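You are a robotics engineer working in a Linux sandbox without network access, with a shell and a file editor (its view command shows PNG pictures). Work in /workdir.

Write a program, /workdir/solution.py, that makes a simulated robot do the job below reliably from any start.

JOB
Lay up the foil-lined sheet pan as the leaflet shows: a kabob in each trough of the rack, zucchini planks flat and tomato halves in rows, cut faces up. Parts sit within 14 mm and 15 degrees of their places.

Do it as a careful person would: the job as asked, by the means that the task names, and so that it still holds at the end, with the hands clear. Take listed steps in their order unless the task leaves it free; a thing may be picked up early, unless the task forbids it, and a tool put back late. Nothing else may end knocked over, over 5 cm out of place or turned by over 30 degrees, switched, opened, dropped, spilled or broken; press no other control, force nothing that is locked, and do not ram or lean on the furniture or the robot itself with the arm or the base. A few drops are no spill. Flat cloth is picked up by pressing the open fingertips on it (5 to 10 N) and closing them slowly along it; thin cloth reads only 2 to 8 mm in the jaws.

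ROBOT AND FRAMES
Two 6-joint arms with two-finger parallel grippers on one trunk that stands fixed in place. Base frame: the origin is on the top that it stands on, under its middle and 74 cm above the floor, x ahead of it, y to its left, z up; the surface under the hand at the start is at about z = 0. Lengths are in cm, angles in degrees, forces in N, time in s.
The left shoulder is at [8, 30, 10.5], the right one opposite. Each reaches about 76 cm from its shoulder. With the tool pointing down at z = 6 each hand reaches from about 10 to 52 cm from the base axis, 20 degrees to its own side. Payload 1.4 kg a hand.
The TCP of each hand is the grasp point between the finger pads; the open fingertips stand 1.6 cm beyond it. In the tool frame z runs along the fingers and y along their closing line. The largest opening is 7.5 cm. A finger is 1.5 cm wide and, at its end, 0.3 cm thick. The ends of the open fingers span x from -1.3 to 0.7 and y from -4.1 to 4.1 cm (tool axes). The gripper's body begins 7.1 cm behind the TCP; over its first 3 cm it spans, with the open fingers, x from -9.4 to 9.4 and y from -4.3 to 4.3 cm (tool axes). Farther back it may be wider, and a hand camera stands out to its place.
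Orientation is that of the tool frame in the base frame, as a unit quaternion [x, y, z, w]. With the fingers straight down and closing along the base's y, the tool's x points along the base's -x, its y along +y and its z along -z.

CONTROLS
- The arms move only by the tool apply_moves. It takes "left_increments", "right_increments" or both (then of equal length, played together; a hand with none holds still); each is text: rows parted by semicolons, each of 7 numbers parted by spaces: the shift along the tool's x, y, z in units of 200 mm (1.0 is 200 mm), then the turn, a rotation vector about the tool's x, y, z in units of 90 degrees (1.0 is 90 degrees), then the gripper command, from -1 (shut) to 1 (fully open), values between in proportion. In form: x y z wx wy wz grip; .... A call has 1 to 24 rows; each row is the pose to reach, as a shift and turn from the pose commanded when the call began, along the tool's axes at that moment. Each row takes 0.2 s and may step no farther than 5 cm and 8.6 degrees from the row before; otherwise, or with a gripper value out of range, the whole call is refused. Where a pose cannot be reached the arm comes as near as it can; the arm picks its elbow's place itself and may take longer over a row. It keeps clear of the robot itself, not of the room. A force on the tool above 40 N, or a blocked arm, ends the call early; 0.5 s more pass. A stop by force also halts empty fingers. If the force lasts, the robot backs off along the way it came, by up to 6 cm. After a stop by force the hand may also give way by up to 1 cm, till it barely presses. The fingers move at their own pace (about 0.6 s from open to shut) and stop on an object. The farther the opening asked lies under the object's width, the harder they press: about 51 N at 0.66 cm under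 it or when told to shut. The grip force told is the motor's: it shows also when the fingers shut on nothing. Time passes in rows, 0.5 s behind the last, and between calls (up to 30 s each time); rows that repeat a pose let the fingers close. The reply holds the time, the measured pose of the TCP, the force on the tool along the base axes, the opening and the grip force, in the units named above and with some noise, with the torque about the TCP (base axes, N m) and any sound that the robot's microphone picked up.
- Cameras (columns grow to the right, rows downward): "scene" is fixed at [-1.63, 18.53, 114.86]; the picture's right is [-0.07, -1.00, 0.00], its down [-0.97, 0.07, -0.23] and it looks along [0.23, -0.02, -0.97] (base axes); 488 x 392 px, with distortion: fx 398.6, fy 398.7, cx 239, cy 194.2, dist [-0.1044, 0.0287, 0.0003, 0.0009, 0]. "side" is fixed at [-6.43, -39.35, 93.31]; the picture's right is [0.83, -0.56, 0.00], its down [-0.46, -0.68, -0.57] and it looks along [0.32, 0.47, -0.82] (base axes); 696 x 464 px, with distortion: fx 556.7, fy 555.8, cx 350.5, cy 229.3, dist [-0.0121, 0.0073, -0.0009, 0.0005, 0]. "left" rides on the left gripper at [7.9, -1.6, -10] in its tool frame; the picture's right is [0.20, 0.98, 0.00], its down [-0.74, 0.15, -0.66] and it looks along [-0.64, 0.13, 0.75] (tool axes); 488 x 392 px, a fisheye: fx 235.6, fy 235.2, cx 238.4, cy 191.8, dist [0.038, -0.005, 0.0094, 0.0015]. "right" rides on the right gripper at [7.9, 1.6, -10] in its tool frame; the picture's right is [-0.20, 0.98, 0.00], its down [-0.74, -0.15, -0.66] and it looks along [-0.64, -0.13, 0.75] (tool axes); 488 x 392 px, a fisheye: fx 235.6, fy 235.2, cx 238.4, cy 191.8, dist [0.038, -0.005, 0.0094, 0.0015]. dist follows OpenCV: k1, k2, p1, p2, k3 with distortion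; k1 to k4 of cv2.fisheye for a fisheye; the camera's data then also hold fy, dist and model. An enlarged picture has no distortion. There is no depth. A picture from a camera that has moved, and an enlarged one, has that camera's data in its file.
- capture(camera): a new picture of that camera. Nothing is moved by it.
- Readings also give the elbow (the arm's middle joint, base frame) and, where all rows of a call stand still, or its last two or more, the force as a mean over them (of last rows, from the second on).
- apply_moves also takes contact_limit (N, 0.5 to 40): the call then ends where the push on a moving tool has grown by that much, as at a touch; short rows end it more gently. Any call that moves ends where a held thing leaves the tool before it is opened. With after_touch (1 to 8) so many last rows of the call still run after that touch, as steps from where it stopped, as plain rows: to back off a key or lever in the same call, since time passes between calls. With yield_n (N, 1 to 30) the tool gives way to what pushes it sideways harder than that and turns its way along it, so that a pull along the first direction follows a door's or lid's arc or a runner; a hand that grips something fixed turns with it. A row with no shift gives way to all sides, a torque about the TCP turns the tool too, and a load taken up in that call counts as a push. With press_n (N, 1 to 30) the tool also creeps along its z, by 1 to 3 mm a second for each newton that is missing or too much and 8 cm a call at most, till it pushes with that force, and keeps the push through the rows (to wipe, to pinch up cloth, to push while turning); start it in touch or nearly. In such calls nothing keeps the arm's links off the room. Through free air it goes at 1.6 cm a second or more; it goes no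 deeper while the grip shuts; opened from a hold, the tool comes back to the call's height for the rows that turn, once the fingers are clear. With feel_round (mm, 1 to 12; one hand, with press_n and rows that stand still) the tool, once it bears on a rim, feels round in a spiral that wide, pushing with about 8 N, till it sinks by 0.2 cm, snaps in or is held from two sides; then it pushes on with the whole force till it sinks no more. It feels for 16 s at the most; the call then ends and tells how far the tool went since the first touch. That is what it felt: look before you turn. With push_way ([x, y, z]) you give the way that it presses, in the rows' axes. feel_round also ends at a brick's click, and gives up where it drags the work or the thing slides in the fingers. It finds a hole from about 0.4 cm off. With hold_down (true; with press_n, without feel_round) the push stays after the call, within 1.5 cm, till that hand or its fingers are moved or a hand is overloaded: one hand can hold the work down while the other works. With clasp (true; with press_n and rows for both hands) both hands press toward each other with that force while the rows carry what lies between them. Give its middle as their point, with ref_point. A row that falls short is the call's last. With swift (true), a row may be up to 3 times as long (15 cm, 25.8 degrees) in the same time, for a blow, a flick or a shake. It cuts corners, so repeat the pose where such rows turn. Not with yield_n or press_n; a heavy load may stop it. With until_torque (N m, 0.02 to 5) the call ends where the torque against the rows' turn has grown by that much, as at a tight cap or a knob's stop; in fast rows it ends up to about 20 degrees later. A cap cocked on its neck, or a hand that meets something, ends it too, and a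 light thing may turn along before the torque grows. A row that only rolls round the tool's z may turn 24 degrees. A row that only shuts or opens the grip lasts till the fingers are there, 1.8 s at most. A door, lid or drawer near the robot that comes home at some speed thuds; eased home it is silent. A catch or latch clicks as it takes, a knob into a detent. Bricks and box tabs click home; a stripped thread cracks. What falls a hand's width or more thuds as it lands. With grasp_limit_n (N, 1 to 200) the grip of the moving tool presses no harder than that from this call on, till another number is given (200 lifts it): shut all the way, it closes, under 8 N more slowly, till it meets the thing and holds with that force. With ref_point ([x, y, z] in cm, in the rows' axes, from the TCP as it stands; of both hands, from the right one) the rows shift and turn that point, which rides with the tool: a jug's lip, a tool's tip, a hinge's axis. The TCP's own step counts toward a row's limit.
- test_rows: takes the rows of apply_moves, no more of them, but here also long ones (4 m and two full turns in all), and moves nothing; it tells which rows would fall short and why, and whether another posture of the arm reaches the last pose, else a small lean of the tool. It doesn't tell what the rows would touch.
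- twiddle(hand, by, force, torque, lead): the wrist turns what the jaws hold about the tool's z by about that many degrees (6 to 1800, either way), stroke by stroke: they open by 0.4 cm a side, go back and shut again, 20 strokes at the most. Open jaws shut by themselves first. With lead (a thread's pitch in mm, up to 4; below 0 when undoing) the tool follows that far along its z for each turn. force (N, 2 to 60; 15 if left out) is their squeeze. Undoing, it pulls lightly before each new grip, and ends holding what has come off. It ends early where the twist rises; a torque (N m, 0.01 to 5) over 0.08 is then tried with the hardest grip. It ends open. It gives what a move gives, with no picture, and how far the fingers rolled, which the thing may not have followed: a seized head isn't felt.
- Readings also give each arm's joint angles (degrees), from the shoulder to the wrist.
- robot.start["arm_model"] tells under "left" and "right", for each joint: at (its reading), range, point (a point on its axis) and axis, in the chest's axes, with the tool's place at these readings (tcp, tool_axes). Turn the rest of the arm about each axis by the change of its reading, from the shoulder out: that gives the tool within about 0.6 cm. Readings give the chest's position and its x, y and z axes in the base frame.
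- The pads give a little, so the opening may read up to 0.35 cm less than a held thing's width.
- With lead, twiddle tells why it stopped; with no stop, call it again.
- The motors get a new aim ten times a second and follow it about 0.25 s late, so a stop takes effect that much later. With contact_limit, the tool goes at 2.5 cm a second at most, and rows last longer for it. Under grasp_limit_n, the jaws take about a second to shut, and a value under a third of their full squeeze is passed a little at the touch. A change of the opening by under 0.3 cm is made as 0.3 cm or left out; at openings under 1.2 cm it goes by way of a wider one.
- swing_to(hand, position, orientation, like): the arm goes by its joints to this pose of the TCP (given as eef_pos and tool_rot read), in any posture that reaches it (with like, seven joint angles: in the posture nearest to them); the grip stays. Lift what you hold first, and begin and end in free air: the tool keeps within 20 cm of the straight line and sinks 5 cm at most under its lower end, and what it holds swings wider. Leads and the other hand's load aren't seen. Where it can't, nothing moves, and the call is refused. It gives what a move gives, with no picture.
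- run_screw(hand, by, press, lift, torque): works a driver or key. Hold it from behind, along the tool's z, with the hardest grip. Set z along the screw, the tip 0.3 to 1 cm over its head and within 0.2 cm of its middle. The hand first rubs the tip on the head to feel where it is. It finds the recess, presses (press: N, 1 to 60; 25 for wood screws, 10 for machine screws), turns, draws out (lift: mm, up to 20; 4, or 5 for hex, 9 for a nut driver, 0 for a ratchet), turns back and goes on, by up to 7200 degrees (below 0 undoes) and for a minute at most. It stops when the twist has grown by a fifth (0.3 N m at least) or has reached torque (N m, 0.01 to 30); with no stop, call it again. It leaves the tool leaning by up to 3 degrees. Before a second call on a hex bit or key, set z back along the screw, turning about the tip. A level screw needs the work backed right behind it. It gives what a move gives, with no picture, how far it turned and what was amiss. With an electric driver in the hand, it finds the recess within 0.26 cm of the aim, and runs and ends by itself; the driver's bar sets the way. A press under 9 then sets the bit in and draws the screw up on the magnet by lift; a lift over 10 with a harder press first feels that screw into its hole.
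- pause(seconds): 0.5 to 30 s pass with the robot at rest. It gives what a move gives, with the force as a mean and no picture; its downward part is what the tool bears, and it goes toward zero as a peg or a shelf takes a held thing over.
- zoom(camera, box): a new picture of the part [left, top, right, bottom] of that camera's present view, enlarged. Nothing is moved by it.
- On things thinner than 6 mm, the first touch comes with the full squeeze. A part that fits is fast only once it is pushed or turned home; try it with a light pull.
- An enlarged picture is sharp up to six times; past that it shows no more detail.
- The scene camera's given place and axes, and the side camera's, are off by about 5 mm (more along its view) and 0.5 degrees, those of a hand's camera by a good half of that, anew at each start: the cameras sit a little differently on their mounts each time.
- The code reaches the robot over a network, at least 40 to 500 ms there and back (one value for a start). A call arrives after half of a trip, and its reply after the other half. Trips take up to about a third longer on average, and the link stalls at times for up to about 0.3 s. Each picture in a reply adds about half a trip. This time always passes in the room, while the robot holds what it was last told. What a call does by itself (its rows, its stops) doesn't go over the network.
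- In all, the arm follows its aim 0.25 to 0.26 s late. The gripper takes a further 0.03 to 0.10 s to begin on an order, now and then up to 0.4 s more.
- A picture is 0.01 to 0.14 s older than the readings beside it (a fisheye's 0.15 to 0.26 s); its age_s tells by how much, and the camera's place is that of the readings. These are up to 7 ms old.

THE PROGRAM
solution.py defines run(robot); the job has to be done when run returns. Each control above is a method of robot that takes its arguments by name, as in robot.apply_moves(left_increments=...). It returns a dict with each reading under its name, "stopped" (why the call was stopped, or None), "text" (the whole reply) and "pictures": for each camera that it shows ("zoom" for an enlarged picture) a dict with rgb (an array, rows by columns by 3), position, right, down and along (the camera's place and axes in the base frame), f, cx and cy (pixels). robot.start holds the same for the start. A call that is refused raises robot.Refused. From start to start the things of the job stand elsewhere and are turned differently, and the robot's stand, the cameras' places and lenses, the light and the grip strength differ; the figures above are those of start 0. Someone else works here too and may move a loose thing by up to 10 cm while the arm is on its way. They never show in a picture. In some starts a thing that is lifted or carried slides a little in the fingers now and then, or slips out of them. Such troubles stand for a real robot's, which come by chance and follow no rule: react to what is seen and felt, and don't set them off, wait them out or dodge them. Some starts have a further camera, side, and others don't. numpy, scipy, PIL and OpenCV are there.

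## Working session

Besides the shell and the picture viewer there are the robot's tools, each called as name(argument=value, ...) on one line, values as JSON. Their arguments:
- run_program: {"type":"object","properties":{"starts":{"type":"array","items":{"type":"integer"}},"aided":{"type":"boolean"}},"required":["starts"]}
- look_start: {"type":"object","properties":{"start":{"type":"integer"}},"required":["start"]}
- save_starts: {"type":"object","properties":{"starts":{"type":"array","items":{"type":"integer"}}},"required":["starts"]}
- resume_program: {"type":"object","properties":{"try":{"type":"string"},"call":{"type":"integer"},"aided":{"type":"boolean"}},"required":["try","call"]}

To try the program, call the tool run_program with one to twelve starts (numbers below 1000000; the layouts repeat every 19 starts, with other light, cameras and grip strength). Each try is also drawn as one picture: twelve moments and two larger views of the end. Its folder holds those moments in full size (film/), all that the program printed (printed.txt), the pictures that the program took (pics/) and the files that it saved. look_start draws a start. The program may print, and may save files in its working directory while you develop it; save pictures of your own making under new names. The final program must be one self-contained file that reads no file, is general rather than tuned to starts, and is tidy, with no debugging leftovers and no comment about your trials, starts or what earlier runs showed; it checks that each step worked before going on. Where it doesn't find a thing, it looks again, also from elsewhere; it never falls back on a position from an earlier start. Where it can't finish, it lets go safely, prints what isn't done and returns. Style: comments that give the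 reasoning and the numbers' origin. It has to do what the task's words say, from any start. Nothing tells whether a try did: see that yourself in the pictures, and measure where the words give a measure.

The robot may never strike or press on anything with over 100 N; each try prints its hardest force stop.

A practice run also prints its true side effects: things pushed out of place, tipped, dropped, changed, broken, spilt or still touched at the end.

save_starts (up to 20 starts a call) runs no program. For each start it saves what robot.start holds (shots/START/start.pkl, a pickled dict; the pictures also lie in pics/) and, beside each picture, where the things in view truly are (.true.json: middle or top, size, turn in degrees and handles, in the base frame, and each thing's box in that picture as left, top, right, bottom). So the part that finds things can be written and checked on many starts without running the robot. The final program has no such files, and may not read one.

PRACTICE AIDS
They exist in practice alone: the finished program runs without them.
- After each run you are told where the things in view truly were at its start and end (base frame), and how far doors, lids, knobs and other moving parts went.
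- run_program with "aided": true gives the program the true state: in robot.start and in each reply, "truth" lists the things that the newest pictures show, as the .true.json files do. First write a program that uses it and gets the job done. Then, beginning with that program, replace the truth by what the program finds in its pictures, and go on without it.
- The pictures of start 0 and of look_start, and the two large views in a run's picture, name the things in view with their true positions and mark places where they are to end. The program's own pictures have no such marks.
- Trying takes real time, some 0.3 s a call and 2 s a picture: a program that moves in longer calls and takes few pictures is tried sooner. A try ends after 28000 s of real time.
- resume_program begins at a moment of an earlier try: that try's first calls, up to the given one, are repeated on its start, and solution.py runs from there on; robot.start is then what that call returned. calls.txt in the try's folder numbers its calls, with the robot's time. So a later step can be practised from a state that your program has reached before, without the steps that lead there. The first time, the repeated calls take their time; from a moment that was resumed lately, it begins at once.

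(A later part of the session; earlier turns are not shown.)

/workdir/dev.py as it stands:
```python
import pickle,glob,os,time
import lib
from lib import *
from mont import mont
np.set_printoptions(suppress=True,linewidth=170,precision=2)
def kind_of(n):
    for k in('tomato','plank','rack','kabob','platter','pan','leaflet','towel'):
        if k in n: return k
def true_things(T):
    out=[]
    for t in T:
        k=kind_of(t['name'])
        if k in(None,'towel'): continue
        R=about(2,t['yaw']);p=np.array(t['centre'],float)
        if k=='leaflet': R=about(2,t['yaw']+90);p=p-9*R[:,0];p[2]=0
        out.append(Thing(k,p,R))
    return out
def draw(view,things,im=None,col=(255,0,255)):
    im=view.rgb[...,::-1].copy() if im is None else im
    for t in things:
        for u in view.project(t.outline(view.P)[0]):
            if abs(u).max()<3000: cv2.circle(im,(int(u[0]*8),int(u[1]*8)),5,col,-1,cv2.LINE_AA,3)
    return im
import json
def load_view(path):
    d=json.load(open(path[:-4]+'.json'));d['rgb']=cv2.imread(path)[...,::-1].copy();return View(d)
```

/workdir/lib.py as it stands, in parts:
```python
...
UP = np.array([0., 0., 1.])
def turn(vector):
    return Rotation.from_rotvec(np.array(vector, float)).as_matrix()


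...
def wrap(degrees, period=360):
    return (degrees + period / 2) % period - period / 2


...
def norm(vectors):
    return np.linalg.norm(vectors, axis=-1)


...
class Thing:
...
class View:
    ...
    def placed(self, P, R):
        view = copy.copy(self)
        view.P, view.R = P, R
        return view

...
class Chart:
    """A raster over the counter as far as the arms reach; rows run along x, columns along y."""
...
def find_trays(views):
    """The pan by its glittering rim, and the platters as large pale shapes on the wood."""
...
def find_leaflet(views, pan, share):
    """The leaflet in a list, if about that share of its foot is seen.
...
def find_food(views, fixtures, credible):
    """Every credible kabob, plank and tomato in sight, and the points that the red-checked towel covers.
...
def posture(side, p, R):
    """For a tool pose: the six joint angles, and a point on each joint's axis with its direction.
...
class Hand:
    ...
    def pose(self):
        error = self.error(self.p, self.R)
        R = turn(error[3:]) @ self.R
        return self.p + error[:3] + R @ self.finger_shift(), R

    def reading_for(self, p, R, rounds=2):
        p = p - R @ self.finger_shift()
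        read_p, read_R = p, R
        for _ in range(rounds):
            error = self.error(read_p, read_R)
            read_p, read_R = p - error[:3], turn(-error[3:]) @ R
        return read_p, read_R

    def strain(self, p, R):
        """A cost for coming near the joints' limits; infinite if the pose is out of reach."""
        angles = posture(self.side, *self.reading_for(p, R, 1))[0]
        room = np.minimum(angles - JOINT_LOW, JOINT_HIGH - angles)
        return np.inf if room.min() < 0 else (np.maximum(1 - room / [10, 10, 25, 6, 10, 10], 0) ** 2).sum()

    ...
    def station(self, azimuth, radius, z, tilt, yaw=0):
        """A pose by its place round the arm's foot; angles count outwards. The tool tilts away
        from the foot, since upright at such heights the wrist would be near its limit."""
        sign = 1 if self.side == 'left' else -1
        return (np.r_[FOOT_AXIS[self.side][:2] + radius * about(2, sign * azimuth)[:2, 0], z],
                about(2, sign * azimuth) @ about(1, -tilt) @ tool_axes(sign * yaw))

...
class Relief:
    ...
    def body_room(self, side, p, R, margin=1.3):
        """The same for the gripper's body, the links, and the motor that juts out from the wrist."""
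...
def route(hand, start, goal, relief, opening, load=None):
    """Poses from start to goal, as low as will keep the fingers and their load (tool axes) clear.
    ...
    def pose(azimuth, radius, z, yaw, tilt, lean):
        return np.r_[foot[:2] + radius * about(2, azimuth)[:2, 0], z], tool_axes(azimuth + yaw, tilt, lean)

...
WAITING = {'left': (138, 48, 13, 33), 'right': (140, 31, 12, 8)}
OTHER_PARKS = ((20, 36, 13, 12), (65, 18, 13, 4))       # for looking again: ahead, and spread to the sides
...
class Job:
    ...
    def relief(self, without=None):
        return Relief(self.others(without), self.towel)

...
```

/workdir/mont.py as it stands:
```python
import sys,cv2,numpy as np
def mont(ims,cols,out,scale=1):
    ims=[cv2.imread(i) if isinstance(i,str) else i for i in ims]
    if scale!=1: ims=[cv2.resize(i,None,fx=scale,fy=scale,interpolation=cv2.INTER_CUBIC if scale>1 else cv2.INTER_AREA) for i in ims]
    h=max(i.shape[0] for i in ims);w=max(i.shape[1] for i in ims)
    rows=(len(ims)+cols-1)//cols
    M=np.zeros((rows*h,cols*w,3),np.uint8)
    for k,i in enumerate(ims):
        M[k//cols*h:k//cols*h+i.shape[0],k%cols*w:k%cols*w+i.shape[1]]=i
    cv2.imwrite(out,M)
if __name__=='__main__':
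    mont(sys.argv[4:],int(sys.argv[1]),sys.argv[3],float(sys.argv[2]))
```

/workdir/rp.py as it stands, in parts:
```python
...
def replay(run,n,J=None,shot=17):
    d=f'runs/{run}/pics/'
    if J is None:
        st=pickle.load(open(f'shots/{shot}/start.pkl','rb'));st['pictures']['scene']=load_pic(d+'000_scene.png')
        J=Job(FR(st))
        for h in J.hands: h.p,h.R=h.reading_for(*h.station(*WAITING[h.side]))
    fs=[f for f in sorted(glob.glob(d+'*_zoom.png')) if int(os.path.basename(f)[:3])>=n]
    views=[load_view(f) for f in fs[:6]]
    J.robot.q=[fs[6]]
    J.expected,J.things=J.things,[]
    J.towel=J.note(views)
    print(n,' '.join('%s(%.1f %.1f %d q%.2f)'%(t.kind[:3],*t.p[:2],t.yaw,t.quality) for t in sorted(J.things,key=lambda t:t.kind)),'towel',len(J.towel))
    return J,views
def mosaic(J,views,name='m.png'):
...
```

View /workdir/m.png

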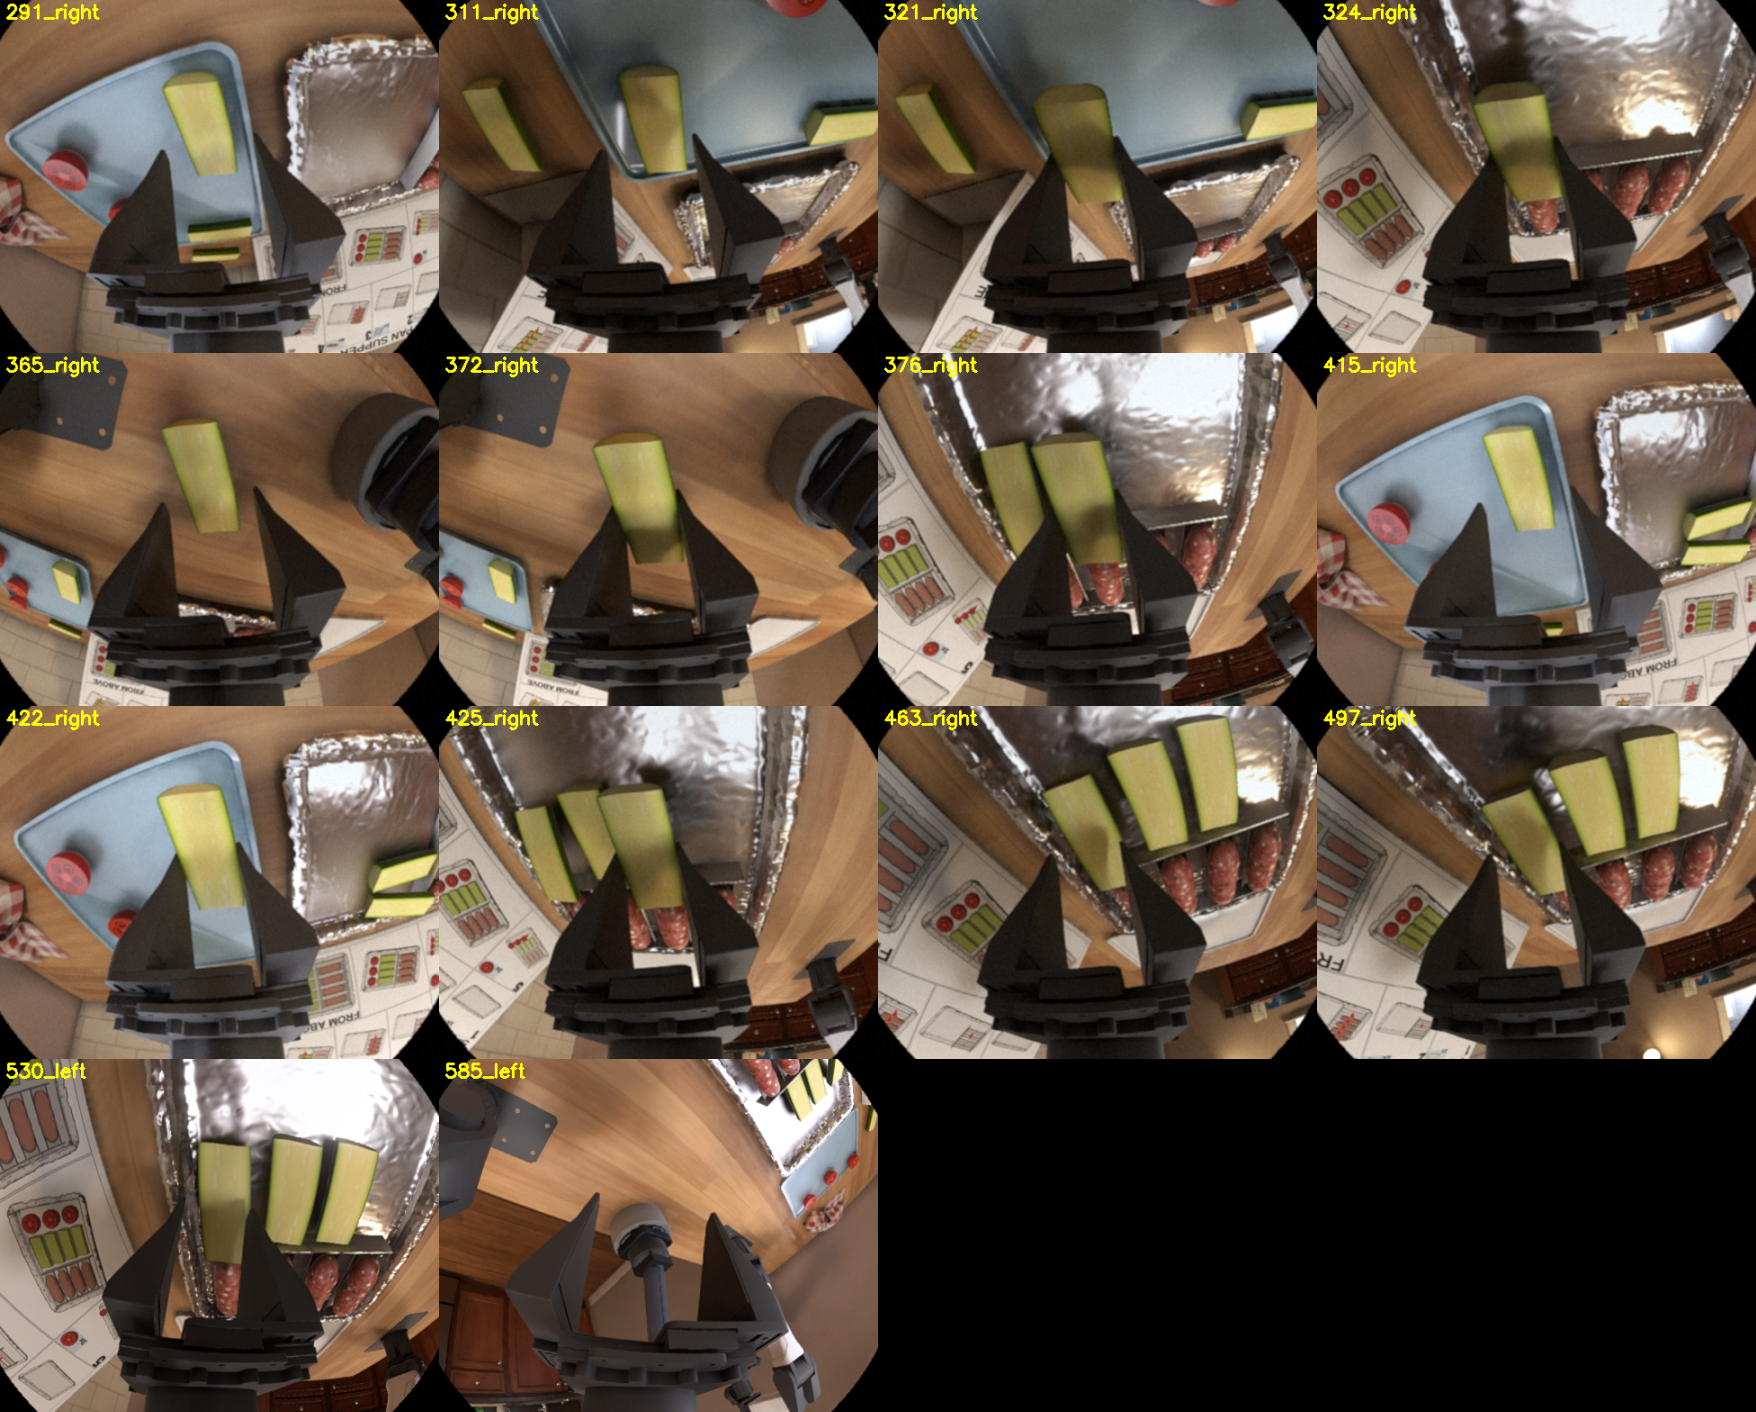

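```bash
cd /workdir; python3 rp.py 089_start2029 7 46 89 132 171 205 242 281 301 338 388 436 471 505; cat cams.py; cat ds.py | head -40
```

```text
7 kab(47.3 34.2 2 q0.80) kab(46.8 28.7 -1 q0.76) kab(47.5 19.6 92 q0.72) kab(60.4 31.4 100 q0.71) lea(58.1 -6.6 0 q1.00) pan(39.0 -4.7 0 q1.00) pla(63.0 -36.6 76 q0.89) pla(50.5 -32.4 85 q0.88) pla(9.2 -15.4 33 q0.87) pla(32.1 -28.7 -3 q0.84) pla(39.3 26.4 91 q1.00) pla(41.1 -38.3 90 q1.00) rac(33.0 25.7 1 q1.00) tom(41.1 -41.9 0 q0.91) tom(31.8 -43.6 0 q0.91) tom(52.3 -46.5 0 q0.89) towel 4026
46 kab(47.3 34.2 2 q0.79) kab(46.8 28.7 177 q0.74) kab(60.4 31.4 100 q0.72) kab(47.5 19.6 92 q0.70) lea(58.1 -6.6 0 q1.00) pan(39.1 -4.6 0 q1.00) pla(32.0 -29.0 -3 q0.91) pla(63.0 -36.6 75 q0.89) pla(9.2 -15.4 34 q0.88) pla(50.8 -32.9 86 q0.81) pla(39.3 26.4 91 q1.00) pla(36.7 -35.2 0 q1.00) rac(33.0 25.7 1 q1.00) tom(41.1 -41.8 0 q0.91) tom(31.8 -43.5 0 q0.87) towel 2190
89 kab(47.3 34.2 2 q0.80) kab(46.8 28.7 -1 q0.77) kab(60.4 31.4 100 q0.72) kab(47.5 19.6 92 q0.72) lea(58.1 -6.6 0 q1.00) pan(39.1 -4.6 0 q1.00) pla(32.1 -29.0 -3 q0.91) pla(63.0 -36.6 76 q0.88) pla(9.2 -15.4 33 q0.88) pla(50.8 -33.0 86 q0.80) pla(39.3 26.4 91 q1.00) pla(36.7 -35.2 0 q1.00) rac(39.0 3.4 90 q1.00) tom(41.1 -41.9 0 q0.91) tom(31.8 -43.5 0 q0.86) towel 2278
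132 kab(46.2 3.1 90 q0.80) kab(47.3 34.2 2 q0.79) kab(46.8 28.7 -1 q0.76) kab(60.4 31.4 100 q0.71) lea(58.1 -6.6 0 q1.00) pan(39.1 -4.6 0 q1.00) pla(32.1 -29.0 -3 q0.91) pla(9.3 -15.4 33 q0.87) pla(63.0 -36.6 75 q0.87) pla(50.8 -33.0 86 q0.82) pla(39.3 26.4 91 q1.00) pla(36.7 -35.2 0 q1.00) rac(39.0 3.4 90 q1.00) tom(41.1 -41.9 0 q0.91) tom(31.8 -43.5 0 q0.86) towel 2299
171 kab(46.2 3.1 90 q0.80) kab(47.3 34.2 1 q0.78) kab(41.4 3.4 90 q0.72) kab(60.4 31.4 100 q0.71) lea(58.1 -6.6 0 q1.00) pan(39.1 -4.6 0 q1.00) pla(32.1 -28.9 -3 q0.91) pla(9.2 -15.4 33 q0.87) pla(63.0 -36.6 75 q0.87) pla(50.8 -33.0 86 q0.81) pla(39.3 26.4 91 q1.00) pla(36.7 -35.2 0 q1.00) rac(39.0 3.4 90 q1.00) tom(41.1 -41.9 0 q0.91) tom(31.8 -43.5 0 q0.86) towel 2312
205 kab(46.2 3.1 90 q0.80) kab(60.4 31.4 100 q0.73) kab(41.4 3.3 90 q0.73) kab(46.4 22.4 153 q0.69) lea(58.1 -6.6 0 q1.00) pan(39.1 -4.7 1 q1.00) pla(32.1 -29.0 -3 q0.91) pla(63.0 -36.6 75 q0.89) pla(9.3 -15.4 33 q0.87) pla(50.8 -32.9 86 q0.82) pla(39.3 26.4 91 q1.00) pla(36.7 -35.2 0 q1.00) rac(39.0 3.4 90 q1.00) tom(41.1 -41.8 0 q0.91) tom(31.8 -43.5 0 q0.86) tom(52.6 -46.7 0 q0.50) towel 2291
242 kab(46.2 3.1 90 q0.80) kab(36.5 3.4 90 q0.76) kab(41.4 3.3 90 q0.72) kab(60.4 31.4 100 q0.71) lea(58.1 -6.6 0 q1.00) pan(39.1 -4.7 0 q1.00) pla(32.1 -29.0 -3 q0.91) pla(9.2 -15.4 33 q0.87) pla(63.0 -36.6 76 q0.87) pla(50.8 -32.9 86 q0.82) pla(39.3 26.4 91 q1.00) pla(36.7 -35.3 0 q1.00) rac(38.9 3.4 90 q1.00) tom(41.1 -41.8 0 q0.91) tom(31.8 -43.5 0 q0.86) tom(52.5 -46.8 0 q0.56) towel 2609
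281 kab(46.2 3.2 91 q0.80) kab(31.6 3.2 90 q0.79) kab(36.5 3.3 89 q0.75) kab(41.4 3.4 90 q0.73) lea(58.1 -6.6 0 q1.00) pan(39.1 -4.7 0 q1.00) pla(32.1 -29.0 -3 q0.91) pla(9.3 -15.4 33 q0.87) pla(63.0 -36.6 76 q0.87) pla(50.8 -33.0 86 q0.82) pla(39.3 26.4 91 q1.00) pla(36.7 -35.2 0 q1.00) rac(39.0 3.4 91 q1.00) tom(41.1 -41.8 0 q0.91) tom(31.8 -43.5 0 q0.85) tom(52.5 -46.8 0 q0.59) towel 2681
301 kab(46.2 3.1 90 q0.80) kab(31.6 3.1 90 q0.79) kab(36.5 3.4 90 q0.76) kab(41.4 3.4 90 q0.73) lea(58.1 -6.6 0 q1.00) pan(39.0 -4.6 0 q1.00) pla(32.2 -29.4 -2 q0.91) pla(63.0 -36.6 75 q0.88) pla(9.2 -15.4 33 q0.87) pla(50.8 -32.7 86 q0.82) pla(39.3 26.4 91 q1.00) pla(11.5 -62.1 -1 q1.00) rac(39.0 3.4 91 q1.00) tom(32.0 -44.0 0 q0.87) tom(52.7 -47.1 0 q0.63) towel 3060
338 kab(46.2 3.1 90 q0.81) kab(31.6 3.2 90 q0.79) kab(36.5 3.4 90 q0.76) kab(41.4 3.3 90 q0.72) lea(58.1 -6.6 0 q1.00) pan(39.0 -4.7 0 q1.00) pla(63.0 -36.6 75 q0.90) pla(31.8 -28.6 -4 q0.88) pla(9.3 -15.4 33 q0.88) pla(39.3 26.4 91 q1.00) pla(41.1 -38.2 90 q1.00) rac(39.0 3.4 91 q1.00) tom(41.1 -41.9 0 q0.91) tom(31.8 -43.6 0 q0.90) tom(52.2 -46.5 0 q0.88) towel 3617
388 kab(46.2 3.2 90 q0.82) kab(31.6 3.2 90 q0.79) kab(36.6 3.4 90 q0.75) kab(41.4 3.3 90 q0.71) lea(58.1 -6.6 0 q1.00) pan(39.0 -4.6 0 q1.00) pla(63.0 -36.6 75 q0.91) pla(41.6 -7.8 92 q0.90) pla(31.8 -28.6 -4 q0.89) pla(39.3 26.4 91 q1.00) pla(41.1 -38.2 90 q1.00) rac(39.0 3.4 91 q1.00) tom(31.8 -43.5 0 q0.91) tom(41.1 -41.9 0 q0.91) tom(52.3 -46.5 0 q0.89) towel 3587
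436 kab(46.2 3.1 90 q0.81) kab(31.6 3.2 90 q0.79) kab(36.6 3.3 90 q0.75) kab(41.4 3.3 90 q0.72) lea(58.1 -6.6 0 q1.00) pan(39.1 -4.6 0 q1.00) pla(36.8 -7.9 92 q0.91) pla(41.6 -7.8 92 q0.90) pla(63.0 -36.6 76 q0.89) pla(39.3 26.4 91 q1.00) pla(41.1 -38.3 89 q1.00) rac(39.0 3.4 90 q1.00) tom(41.1 -41.9 0 q0.91) tom(31.8 -43.5 0 q0.90) tom(52.2 -46.5 0 q0.89) towel 3596
471 kab(46.2 3.2 90 q0.81) kab(31.6 3.2 90 q0.79) kab(36.5 3.4 90 q0.75) kab(41.4 3.3 90 q0.72) lea(58.1 -6.6 0 q1.00) pan(39.0 -4.6 0 q1.00) pla(36.8 -8.0 92 q0.92) pla(63.0 -36.5 75 q0.92) pla(41.6 -7.8 92 q0.90) pla(39.3 26.4 91 q1.00) pla(41.1 -38.3 89 q1.00) rac(39.0 3.4 90 q1.00) tom(31.8 -43.5 0 q0.91) tom(41.1 -41.9 0 q0.91) tom(52.2 -46.5 0 q0.89) towel 2804
505 kab(46.2 3.1 90 q0.82) kab(31.6 3.2 90 q0.79) kab(36.5 3.4 90 q0.75) kab(41.4 3.3 90 q0.72) lea(58.1 -6.6 0 q1.00) pan(39.0 -4.6 0 q1.00) pla(63.0 -36.5 76 q0.90) pla(36.8 -8.0 92 q0.90) pla(41.6 -7.8 92 q0.90) pla(39.3 26.4 91 q1.00) pla(41.1 -38.3 89 q1.00) rac(39.0 3.4 90 q1.00) tom(41.1 -41.9 0 q0.91) tom(31.8 -43.5 0 q0.91) tom(52.3 -46.6 0 q0.90) towel 4036
from dev import *
eyes=[]
for f in sorted(glob.glob('shots/*/pics/*scene.json'))+sorted(glob.glob('runs/*/pics/000_scene.json')):
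    if 'true' in f: continue
    eyes.append((f.split('/')[1],np.array(json.load(open(f))['position'])))
print(len(eyes))
E=np.array([e for _,e in eyes])
az=np.degrees(np.arctan2(E[:,1]-10,35-E[:,0]));el=np.degrees(np.arctan2(E[:,2],np.hypot(E[:,0]-35,E[:,1]-10)))
o=np.argsort(az)
for i in list(o[:22])+list(o[-10:]): print(eyes[i][0],E[i],round(az[i]),round(el[i]))
pickle.dump(eyes,open('eyes.pkl','wb'))
"""saved surveys with truth: surveys(run) yields (n, overview views, close view or None, true things, recorded things)"""
from dev import *
def surveys(run,step=1,lo=0,hi=9999):
    T=pickle.load(open(run+'/truth.pkl','rb'));REC={}
    for r in pickle.load(open(run+'/rec.pkl','rb')): REC.setdefault(r[0],r)
    P=sorted((f for f in glob.glob(run+'/pics/*.png') if not os.path.basename(f).startswith('000')),key=lambda f:int(os.path.basename(f).split('_')[0]))
    K=[int(l.split()[0]) for l in open(run+'/calls.txt') if l.split()[3] in('zoom','capture')]
    if len(P)!=len(K): print(run,'count',len(P),len(K))
    F=dict(zip(K,P));out=[]
    for n in sorted(REC):
        if not lo<=n<=hi: continue
        grp=[]
        while n-len(grp) in F and 'zoom' in F[n-len(grp)]: grp.append(n-len(grp))
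        grp=grp[::-1]
        if len(grp)<7: continue
        tr=[]
        for m in grp:
            for t in T[m]:
                if not any(s['name']==t['name'] and norm(np.array(s['centre'])-t['centre'])<.5 for s in tr): tr.append(t)
        out.append((n,[F[m] for m in grp],true_things(tr),[Thing(*t) for t in REC[n][1]]))
    return out[::step]
if __name__=='__main__':
    import sys
    for run in sys.argv[1:]:
        S=surveys(run);print(run,len(S),[(s[0],len(s[1])) for s in S][:30])
```

View /workdir/m.png

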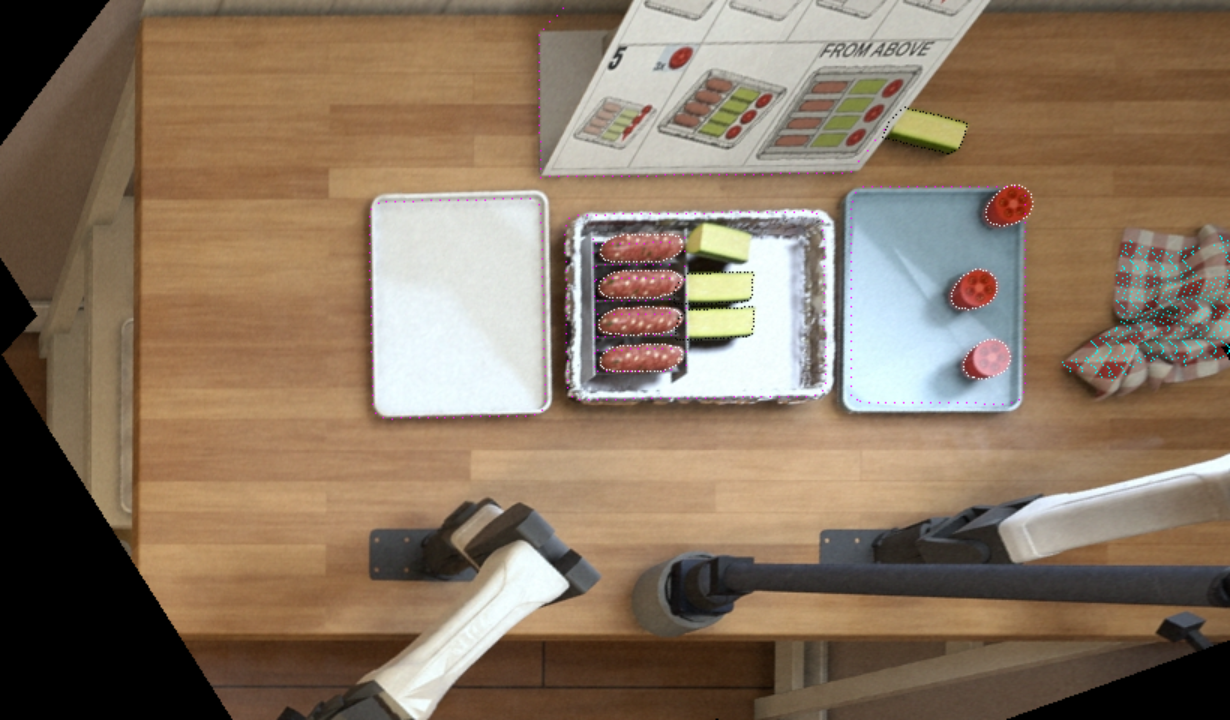

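```bash
cd /workdir && cp -r src src_v3; python3 - <<E
from rp import *
d='runs/089_start2029/pics/'
ims=[]
for n in (7,46,281,301,338,350,436,447,471,482,505,515,541,552,564,572,593,601):
    fs=[f for f in sorted(glob.glob(d+'*_zoom.png')) if int(os.path.basename(f)[:3])>=n][:6]
    V=[load_view(f) for f in fs];ch=Chart(.45)
    for v in V:
        for i,c in enumerate('bgr'): v.maps[c]=v.rgb[...,2-i].astype(np.float32)
    m=ch.mosaic(V,'bgr',2)[0];im=np.dstack([m[c] for c in 'bgr']).astype(np.uint8)[::-1,::-1].copy()
    cv2.putText(im,str(n),(4,16),0,.6,(0,255,255),2);ims.append(im)
mont(ims,4,'m.png')
E
cat shim.py; cat st.sh
```

```text
import pickle,time,traceback
np.set_printoptions(suppress=True,linewidth=170,precision=2)
LOG=open('log.txt','w');STATE={'n':0,'truth':None,'t':0};REC=[]
def log(*a):
    print('%4d %3d'%(STATE['t'],STATE['n']),*[round(float(x),2) if isinstance(x,(float,np.floating)) else x for x in a],file=LOG,flush=True)
def _draw(view,things,im=None,col=(255,0,255)):
    im=view.rgb[...,::-1].copy() if im is None else im
    for t in things:
        for u in view.project(t.outline(view.P)[0]):
            if abs(u).max()<3000: cv2.circle(im,(int(u[0]*8),int(u[1]*8)),5,col,-1,cv2.LINE_AA,3)
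    return im
def dbg_locate(hand,view,near,motion,p,score,cov):
    log('  locate',hand.side,'m',motion*[1,1,1,57,57,57],'score',score,'sd',np.sqrt(cov[:3,:3].trace()/3))
    cv2.imwrite('%03d_loc.jpg'%STATE['n'],_draw(view,[t.moved(motion,p) for t in near]))
def dbg_seen(hand,view,seen,motion,support):
    log('  seen',seen.kind,seen.p,'m',motion*[1,1,1,57,57,57],'support',support)
    cv2.imwrite('%03d_seen.jpg'%STATE['n'],_draw(view,[seen],col=(0,255,255)))
RACKS=[]
def dbg_rack(job,view,rack,match,fixtures):
    T=job.robot.truth.get(STATE['n'],[]);tr=[t for t in T if 'rack' in t['name']]
    log('rack',rack.p,rack.yaw,'match',match,'truth',[(t['centre'],t['yaw']) for t in tr])
    v=copy.copy(view);v.maps=None;v.free=None
    RACKS.append((v,T,[(t.kind,t.p,t.R) for t in fixtures],(rack.p,rack.R),match))
    pickle.dump([(r[0].__dict__,*r[1:]) for r in RACKS],open('racks.pkl','wb'))
def dbg_force(hand,p):
    log('  at',hand.pose()[0]-p,'F',hand.reply[hand.side+'_wrist_force'])
def dbg_survey(job,views):
    ch=Chart(.2)
    for v in views:
        for i,c in enumerate('bgr'): v.maps[c]=v.rgb[...,2-i].astype(np.float32)
    m=ch.mosaic(views,'bgr',2)[0];im=np.dstack([m[c] for c in 'bgr']).astype(np.uint8)
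    im[tuple(ch.index(job.towel[::7]).T)]=(255,255,0)
    for t in job.things:
        P=t.outline(job.scene.P)[0];r=P-job.scene.P;P=job.scene.P+r*((2-job.scene.P[2])/r[:,2:])
        im[tuple(ch.index(P).T)]=(255,0,255) if t.kind not in FOOD else (0,0,0) if t.kind=='plank' else (255,255,255)
    cv2.imwrite('%03d_survey.jpg'%STATE['n'],im[::-1,::-1])
    log('survey',' '.join('%s(%.1f %.1f %d%s)'%(t.kind[:3],*t.p[:2],t.yaw,' q%.2f'%t.quality if t.quality<.6 else '') for t in sorted(job.things,key=lambda t:t.kind)))
    REC.append((STATE['n'],[(t.kind,t.p,t.R) for t in job.things],job.towel[::3],[(h.causes,h.finger_shift()) for h in job.hands]))
    pickle.dump(REC,open('rec.pkl','wb'))
class _Robot:
    def __init__(s,r): s.r=r;s.start=r.start if 'scene' in r.start.get('pictures',{}) else {**r.start,**r.capture(camera='scene')};s.Refused=r.Refused;s.truth={}
    def __getattr__(s,name):
        f=getattr(s.r,name)
        def call(**k):
            STATE['n']+=1
            r=f(**k)
            STATE['t']=r.get('time_s',STATE['t'])
            if r.get('truth'): s.truth[STATE['n']]=r['truth']
            if r.get('stopped'): log('  STOPPED',r['stopped'],r['text'][-400:].replace('\n',' | '))
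            for line in r.get('text','').split('\n'):
                if 'sound' in line or 'short' in line or 'leant' in line or 'touch' in line: log('  TEXT',line[:200])
            return r
        return call
_run=run
def run(robot):
    r=_Robot(robot)
    try: _run(r)
    except Exception: log(traceback.format_exc());print(traceback.format_exc()[-600:])
    finally: pickle.dump(r.truth,open('truth.pkl','wb'))
#!/bin/bash
# short status of runs
python3 ev.py "$@"
for r in "$@"; do echo "== $r calls $(tail -1 $r/log.txt | awk '{print $2" t "$1}') doubtful $(grep -c doubtful $r/log.txt) stopped $(grep -c STOPPED $r/log.txt) reach $(grep -c 'out of reach' $r/log.txt) sound $(grep -c 'TEXT.*sound' $r/log.txt)"; grep -v '^The pan is laid' $r/printed.txt | cut -c1-200 | head -8; done
```

View /workdir/m.png

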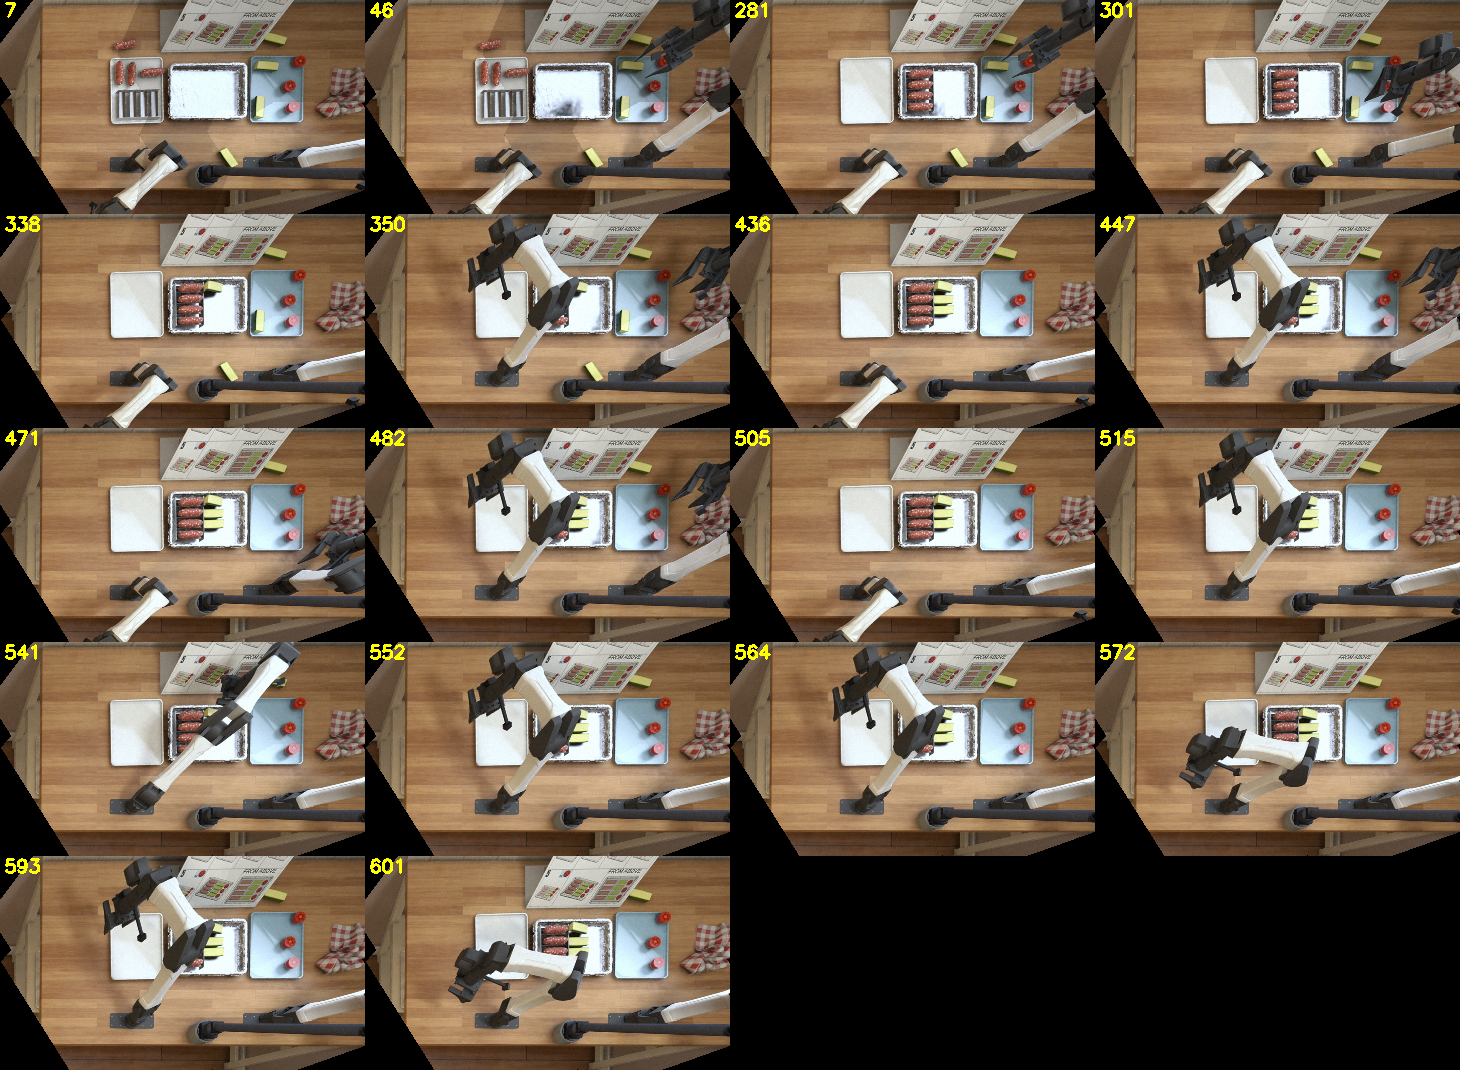

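save_starts(starts=[2019,2020,2021,2022,2023,2024,2025,2026,2027,2028,2029,2030,2031,2032,2033,2034,2035,2036,2037,2038])

```text
shots/2019: start.pkl, pics/000_scene.true.json, pics/000_right.true.json, pics/000_left.true.json, pics/000_side.true.json
shots/2020: start.pkl, pics/000_scene.true.json, pics/000_right.true.json, pics/000_left.true.json, pics/000_side.true.json
shots/2021: start.pkl, pics/000_scene.true.json, pics/000_right.true.json, pics/000_left.true.json, pics/000_side.true.json
shots/2022: start.pkl, pics/000_scene.true.json, pics/000_right.true.json, pics/000_left.true.json, pics/000_side.true.json
shots/2023: start.pkl, pics/000_scene.true.json, pics/000_right.true.json, pics/000_left.true.json, pics/000_side.true.json
shots/2024: start.pkl, pics/000_scene.true.json, pics/000_right.true.json, pics/000_left.true.json, pics/000_side.true.json
shots/2025: start.pkl, pics/000_scene.true.json, pics/000_right.true.json, pics/000_left.true.json, pics/000_side.true.json
shots/2026: start.pkl, pics/000_scene.true.json, pics/000_right.true.json, pics/000_left.true.json, pics/000_side.true.json
shots/2027: start.pkl, pics/000_scene.true.json, pics/000_right.true.json, pics/000_left.true.json, pics/000_side.true.json
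shots/2028: start.pkl, pics/000_scene.true.json, pics/000_right.true.json, pics/000_left.true.json, pics/000_side.true.json
shots/2029: start.pkl, pics/000_scene.true.json, pics/000_right.true.json, pics/000_left.true.json, pics/000_side.true.json
shots/2030: start.pkl, pics/000_scene.true.json, pics/000_right.true.json, pics/000_left.true.json, pics/000_side.true.json
shots/2031: start.pkl, pics/000_scene.true.json, pics/000_right.true.json, pics/000_left.true.json, pics/000_side.true.json
shots/2032: start.pkl, pics/000_scene.true.json, pics/000_right.true.json, pics/000_left.true.json, pics/000_side.true.json
shots/2033: start.pkl, pics/000_scene.true.json, pics/000_right.true.json, pics/000_left.true.json, pics/000_side.true.json
shots/2034: start.pkl, pics/000_scene.true.json, pics/000_right.true.json, pics/000_left.true.json, pics/000_side.true.json
shots/2035: start.pkl, pics/000_scene.true.json, pics/000_right.true.json, pics/000_left.true.json, pics/000_side.true.json
shots/2036: start.pkl, pics/000_scene.true.json, pics/000_right.true.json, pics/000_left.true.json, pics/000_side.true.json
shots/2037: start.pkl, pics/000_scene.true.json, pics/000_right.true.json, pics/000_left.true.json, pics/000_side.true.json
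shots/2038: start.pkl, pics/000_scene.true.json, pics/000_right.true.json, pics/000_left.true.json, pics/000_side.true.json
```

```bash
cd /workdir && cat > u1.py <<E
from rp import *
J,views=replay('089_start2029',505)
h=J.hands[1];rel=J.relief()
for s in (0,-1.5,-2.5,-3,-3.5,-4,1.5,3):
    h.causes[:]=0;h.causes[13:15]=(-.3*s,s)
    st=h.station(*WAITING['right']);rd=h.reading_for(*st)
    out=[]
    for sag in (0,.5,1.):
        h.p,h.R=rd[0]-sag*UP,rd[1]
        out.append(route(h,h.pose(),h.station(*OTHER_PARKS[0]),rel,7.5) is not None)
    print(s,posture('right',*rd)[0],h.strain(*st),'room',rel.body_room('right',*st).min().round(1),'leaves',out,'comes',route(h,h.station(*OTHER_PARKS[0]),st,rel,7.5) is not None)
h.causes[:]=0
for dy in np.arange(0,4,.5): print(dy,rel.body_room('right',st[0]-[0,dy,0],st[1]).min().round(1),end='; ')
E
python3 u1.py
```

```text
505 kab(46.2 3.1 90 q0.81) kab(31.6 3.2 90 q0.79) kab(36.5 3.4 90 q0.74) kab(41.4 3.3 90 q0.72) lea(58.1 -6.6 0 q1.00) pan(39.0 -4.6 0 q1.00) pla(63.0 -36.5 76 q0.90) pla(36.8 -8.0 92 q0.90) pla(41.6 -7.8 92 q0.90) pla(39.3 26.4 91 q1.00) pla(41.1 -38.3 89 q1.00) rac(39.0 3.4 91 q1.00) tom(41.1 -41.9 0 q0.91) tom(31.8 -43.5 0 q0.91) tom(52.3 -46.6 0 q0.90) towel 4036
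0 [-140.     10.44   93.44   68.12    0.      0.  ] 0.36 room 18.4 leaves [True, True, True] comes True
-1.5 [-142.54    9.14   94.96   67.9     0.35    2.52] 0.7294889180644937 room 18.4 leaves [True, True, True] comes True
-2.5 [-144.28    8.37   95.86   67.79    0.6     4.24] inf room 18.4 leaves [True, True, True] comes True
-3 [-145.17    8.01   96.27   67.75    0.72    5.12] inf room 18.4 leaves [True, True, True] comes True
-3.5 [-146.07    7.66   96.67   67.71    0.84    6.01] inf room 18.4 leaves [True, True, True] comes True
-4 [-146.97    7.34   97.04   67.68    0.97    6.9 ] inf room 18.4 leaves [False, False, False] comes False
1.5 [-137.55   11.88   91.71   68.42   -0.34   -2.42] 0.1261974371759467 room 18.4 leaves [True, True, True] comes True
3 [-135.2    13.46   89.76   68.81   -0.67   -4.75] 0.014440010020441272 room 18.4 leaves [True, True, True] comes True
0.0 18.4; 0.5 -71.7; 1.0 -71.7; 1.5 -79.2; 2.0 -79.2; 2.5 -79.2; 3.0 -79.5; 3.5 -79.5; 
```

```bash
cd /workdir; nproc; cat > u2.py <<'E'
"""first surveys with truth -> first.pkl (views re-aimed so that the food is where it truly is)"""
from dev import *
from scipy.optimize import least_squares
from multiprocessing import Pool
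cv2.setNumThreads(1)
def truth_of(start,run):
    fs=glob.glob(f'shots/{start}/pics/*.true.json');T=[]
    for f in fs:
        d=json.load(open(f));d=d['things'] if isinstance(d,dict) else d
        for t in d:
            if not any(s['name']==t['name'] and norm(np.array(s['centre'])-t['centre'])<.5 for s in T): T.append(t)
    return true_things(T)
def one(a):
    start,run=a
    T=truth_of(start,run)
    if not T: return
    fs=sorted(glob.glob(run+'/pics/*_zoom.png'))[:6]
    if len(fs)<6: return
    V=[load_view(f) for f in fs];P=V[0].P
    tr=find_trays(V)
    if not tr: return
    tr+=find_leaflet(V,tr[0],.8)
    food,_=find_food(V,tr,lambda t:t.quality>.6)
    pairs=[]
    for f in food:
        c=[t for t in T if t.kind==f.kind]
        if not c: continue
        pan=[t for t in T if t.kind=='pan'][0]
        t=min(c,key=lambda t:norm(t.p-pan.p+tr[0].p-f.p))
        h={'kabob':0,'plank':.9,'tomato':.2}[f.kind]*UP
        if norm(t.p-pan.p+tr[0].p-f.p)<2.3: pairs.append((f.p+h,t.p+h))
    if len(pairs)<6: return
    A,B=map(np.array,zip(*pairs))
    def res(x):
        r=(A-P)@turn(x[:3]).T;Q=P+x[3:]
        return np.r_[((Q+r*((B[:,2:]-Q[2])/r[:,2:])-B)[:,:2]/.1).ravel(),x[3:]/1.]
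    s=least_squares(res,np.zeros(6),loss='cauchy',x_scale=[.01]*3+[1]*3) 
    s0=least_squares(res,np.zeros(6),x_scale=[.01]*3+[1]*3);s=least_squares(res,s0.x,loss='cauchy',x_scale=[.01]*3+[1]*3)
    return start,fs,s.x,[(t.kind,t.p,t.R) for t in T],(A-B).mean(0),np.median(np.abs(s.fun))*.1
if __name__=='__main__':
    runs={}
    for r in sorted(glob.glob('runs/*_start*')):
        if int(r[5:8])>=57 and os.path.exists(r+'/pics/000_scene.png') and len(glob.glob(r+'/pics/0[01]?_zoom.png'))>=6: runs[r.split('start')[1]]=r
    with Pool(4) as p: out=[o for o in p.map(one,list(runs.items())) if o]
    pickle.dump(out,open('first.pkl','wb'));print(len(runs),len(out))
E
cat > u3.py <<'E'
from dev import *
from multiprocessing import Pool
cv2.setNumThreads(1)
def one(o):
    start,fs,x,T,shift,r=o;T=[Thing(*t) for t in T]
    V=[load_view(f) for f in fs];V=[v.placed(v.P+x[3:],turn(x[:3])@v.R) for v in V];P=V[0].P
    tr=find_trays(V);row=[]
    pan=[t for t in T if t.kind=='pan'][0]
    for f in [tr[0]]+sorted(tr[1:],key=lambda t:-t.p[1]):
        c=[t for t in T if t.kind==f.kind and norm(t.p-f.p)<4]
        row.append(np.r_[(f.p-c[0].p)[:2],wrap(f.yaw-c[0].yaw,90)] if c else np.full(3,np.nan))
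    while len(row)<3: row.append(np.full(3,np.nan))
    return start,(P-pan.p)[:2]/P[2],shift[:2],r,np.array(row)
if __name__=='__main__':
    with Pool(4) as p: out=p.map(one,pickle.load(open('first.pkl','rb')))
    out.sort(key=lambda o:-norm(o[1]))
    for o in out[:16]: print('%5s'%o[0],'tan',o[1],'shift',o[2],'r%.2f'%o[3],'pan',o[4][0],'pl',o[4][1][:2],o[4][2][:2])
    for name,S in (('oblique',[o for o in out if norm(o[1])>.6]),('steep',[o for o in out if norm(o[1])<=.6])):
        E=np.array([o[4] for o in S]);print(name,len(S),'mean',np.nanmean(E,0).ravel(),'\n   rms',np.sqrt(np.nanmean(E**2,0)).ravel(),'\n   max',np.nanmax(np.abs(E),0).ravel(),'shifts',np.percentile([norm(o[2]) for o in S],[25,50,75,100]))
E
time python3 u2.py && time python3 u3.py
```

```text
2
45 26
 1442 tan [-0.63  1.08] shift [ 1.36 -1.56] r0.05 pan [-0.13  0.39 -0.55] pl [0.46 0.29] [-0.53 -0.64]
  243 tan [-0.75  0.87] shift [-0.85 -0.65] r0.04 pan [-0.02  0.27 -0.36] pl [-0.31  0.31] [-0.3  -0.53]
 2029 tan [-0.59  0.83] shift [ 1.06 -3.6 ] r0.03 pan [ 0.04  0.27 -0.28] pl [-0.54  0.39] [ 0.42 -0.42]
  256 tan [-0.58 -0.69] shift [ 0.16 -0.85] r0.02 pan [-0.22  0.01  0.25] pl [ 0.04 -0.13] [-0.44 -0.35]
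 1176 tan [-0.55 -0.57] shift [-0.18 -0.5 ] r0.02 pan [ 0.01 -0.03 -0.52] pl [-0.13 -0.19] [ 0.38 -0.24]
 2038 tan [-0.76  0.04] shift [-0.02  0.7 ] r0.02 pan [-0.09  0.01  0.16] pl [ 0.38 -0.34] [-0.43 -0.39]
 2021 tan [-0.45  0.18] shift [-0.82 -0.12] r0.03 pan [ 0.15 -0.06  0.02] pl [ 0.5  -0.34] [-0.49  0.46]
 2030 tan [-0.43  0.15] shift [ 2.26 -0.07] r0.03 pan [ 0.02 -0.1   0.45] pl [-0.41  0.3 ] [-0.45 -0.43]
 2020 tan [-0.28  0.36] shift [-0.07 -0.27] r0.02 pan [ 0.05 -0.01  0.39] pl [-0.3   0.37] [-0.38 -0.45]
 2022 tan [-0.46  0.04] shift [-1.46  0.98] r0.02 pan [ 0.26 -0.45  0.49] pl [0.33 0.28] [ 0.39 -0.39]
 2036 tan [-0.4   0.16] shift [-0.12 -0.19] r0.03 pan [ 0.05 -0.17  0.21] pl [-0.37  0.37] [-0.51 -0.45]
 2032 tan [-0.41 -0.1 ] shift [ 0.59 -1.23] r0.02 pan [ 0.12 -0.09  0.22] pl [-0.31 -0.05] [-0.29 -0.34]
 2026 tan [-0.29 -0.25] shift [ 1.23 -1.4 ] r0.02 pan [ 0.02  0.09 -0.02] pl [-0.05  0.04] [-0.35 -0.39]
 2031 tan [-0.37 -0.05] shift [ 0.61 -0.7 ] r0.02 pan [ 0.04 -0.03 -0.43] pl [-0.23  0.27] [-0.3  -0.34]
 2037 tan [-0.29  0.18] shift [0.19 1.08] r0.01 pan [-0.03  0.05  0.16] pl [0.29 0.3 ] [ 0.39 -0.41]
 2027 tan [-0.3   0.12] shift [ 1.57 -0.78] r0.01 pan [ 0.11  0.01 -0.02] pl [0.36 0.3 ] [-0.4   0.41]
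oblique 6 mean [-0.07  0.15 -0.22 -0.02  0.06 -0.03 -0.15 -0.43  0.29] 
   rms [0.11 0.22 0.38 0.36 0.29 0.62 0.42 0.45 0.36] 
   max [0.22 0.39 0.55 0.54 0.39 1.37 0.53 0.64 0.71] shifts [0.75 0.97 1.82 3.75]
steep 20 mean [ 0.05 -0.05  0.11  0.12  0.24 -0.01 -0.13 -0.34  0.12] 
   rms [0.09 0.13 0.32 0.35 0.3  0.47 0.41 0.43 0.24] 
   max [0.26 0.45 0.66 0.5  0.42 1.53 0.51 0.5  0.52] shifts [0.68 1.03 1.54 2.26]
real	0m19.267s
user	0m36.134s
sys	0m0.929s

real	0m7.718s
user	0m13.886s
sys	0m0.207s
```

save_starts(starts=[2000,2001,2002,2003,2004,2005,2006,2007,2008,2009,2010,2011,2012,2013,2014,2015,2016,2017,2018])

```text
shots/2000: start.pkl, pics/000_scene.true.json, pics/000_right.true.json, pics/000_left.true.json, pics/000_side.true.json
shots/2001: start.pkl, pics/000_scene.true.json, pics/000_right.true.json, pics/000_left.true.json, pics/000_side.true.json
shots/2002: start.pkl, pics/000_scene.true.json, pics/000_right.true.json, pics/000_left.true.json, pics/000_side.true.json
shots/2003: start.pkl, pics/000_scene.true.json, pics/000_right.true.json, pics/000_left.true.json, pics/000_side.true.json
shots/2004: start.pkl, pics/000_scene.true.json, pics/000_right.true.json, pics/000_left.true.json, pics/000_side.true.json
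shots/2005: start.pkl, pics/000_scene.true.json, pics/000_right.true.json, pics/000_left.true.json, pics/000_side.true.json
shots/2006: start.pkl, pics/000_scene.true.json, pics/000_right.true.json, pics/000_left.true.json, pics/000_side.true.json
shots/2007: start.pkl, pics/000_scene.true.json, pics/000_right.true.json, pics/000_left.true.json, pics/000_side.true.json
shots/2008: start.pkl, pics/000_scene.true.json, pics/000_right.true.json, pics/000_left.true.json, pics/000_side.true.json
shots/2009: start.pkl, pics/000_scene.true.json, pics/000_right.true.json, pics/000_left.true.json, pics/000_side.true.json
shots/2010: start.pkl, pics/000_scene.true.json, pics/000_right.true.json, pics/000_left.true.json, pics/000_side.true.json
shots/2011: start.pkl, pics/000_scene.true.json, pics/000_right.true.json, pics/000_left.true.json, pics/000_side.true.json
shots/2012: start.pkl, pics/000_scene.true.json, pics/000_right.true.json, pics/000_left.true.json, pics/000_side.true.json
shots/2013: start.pkl, pics/000_scene.true.json, pics/000_right.true.json, pics/000_left.true.json, pics/000_side.true.json
shots/2014: start.pkl, pics/000_scene.true.json, pics/000_right.true.json, pics/000_left.true.json, pics/000_side.true.json
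shots/2015: start.pkl, pics/000_scene.true.json, pics/000_right.true.json, pics/000_left.true.json, pics/000_side.true.json
shots/2016: start.pkl, pics/000_scene.true.json, pics/000_right.true.json, pics/000_left.true.json, pics/000_side.true.json
shots/2017: start.pkl, pics/000_scene.true.json, pics/000_right.true.json, pics/000_left.true.json, pics/000_side.true.json
shots/2018: start.pkl, pics/000_scene.true.json, pics/000_right.true.json, pics/000_left.true.json, pics/000_side.true.json
```

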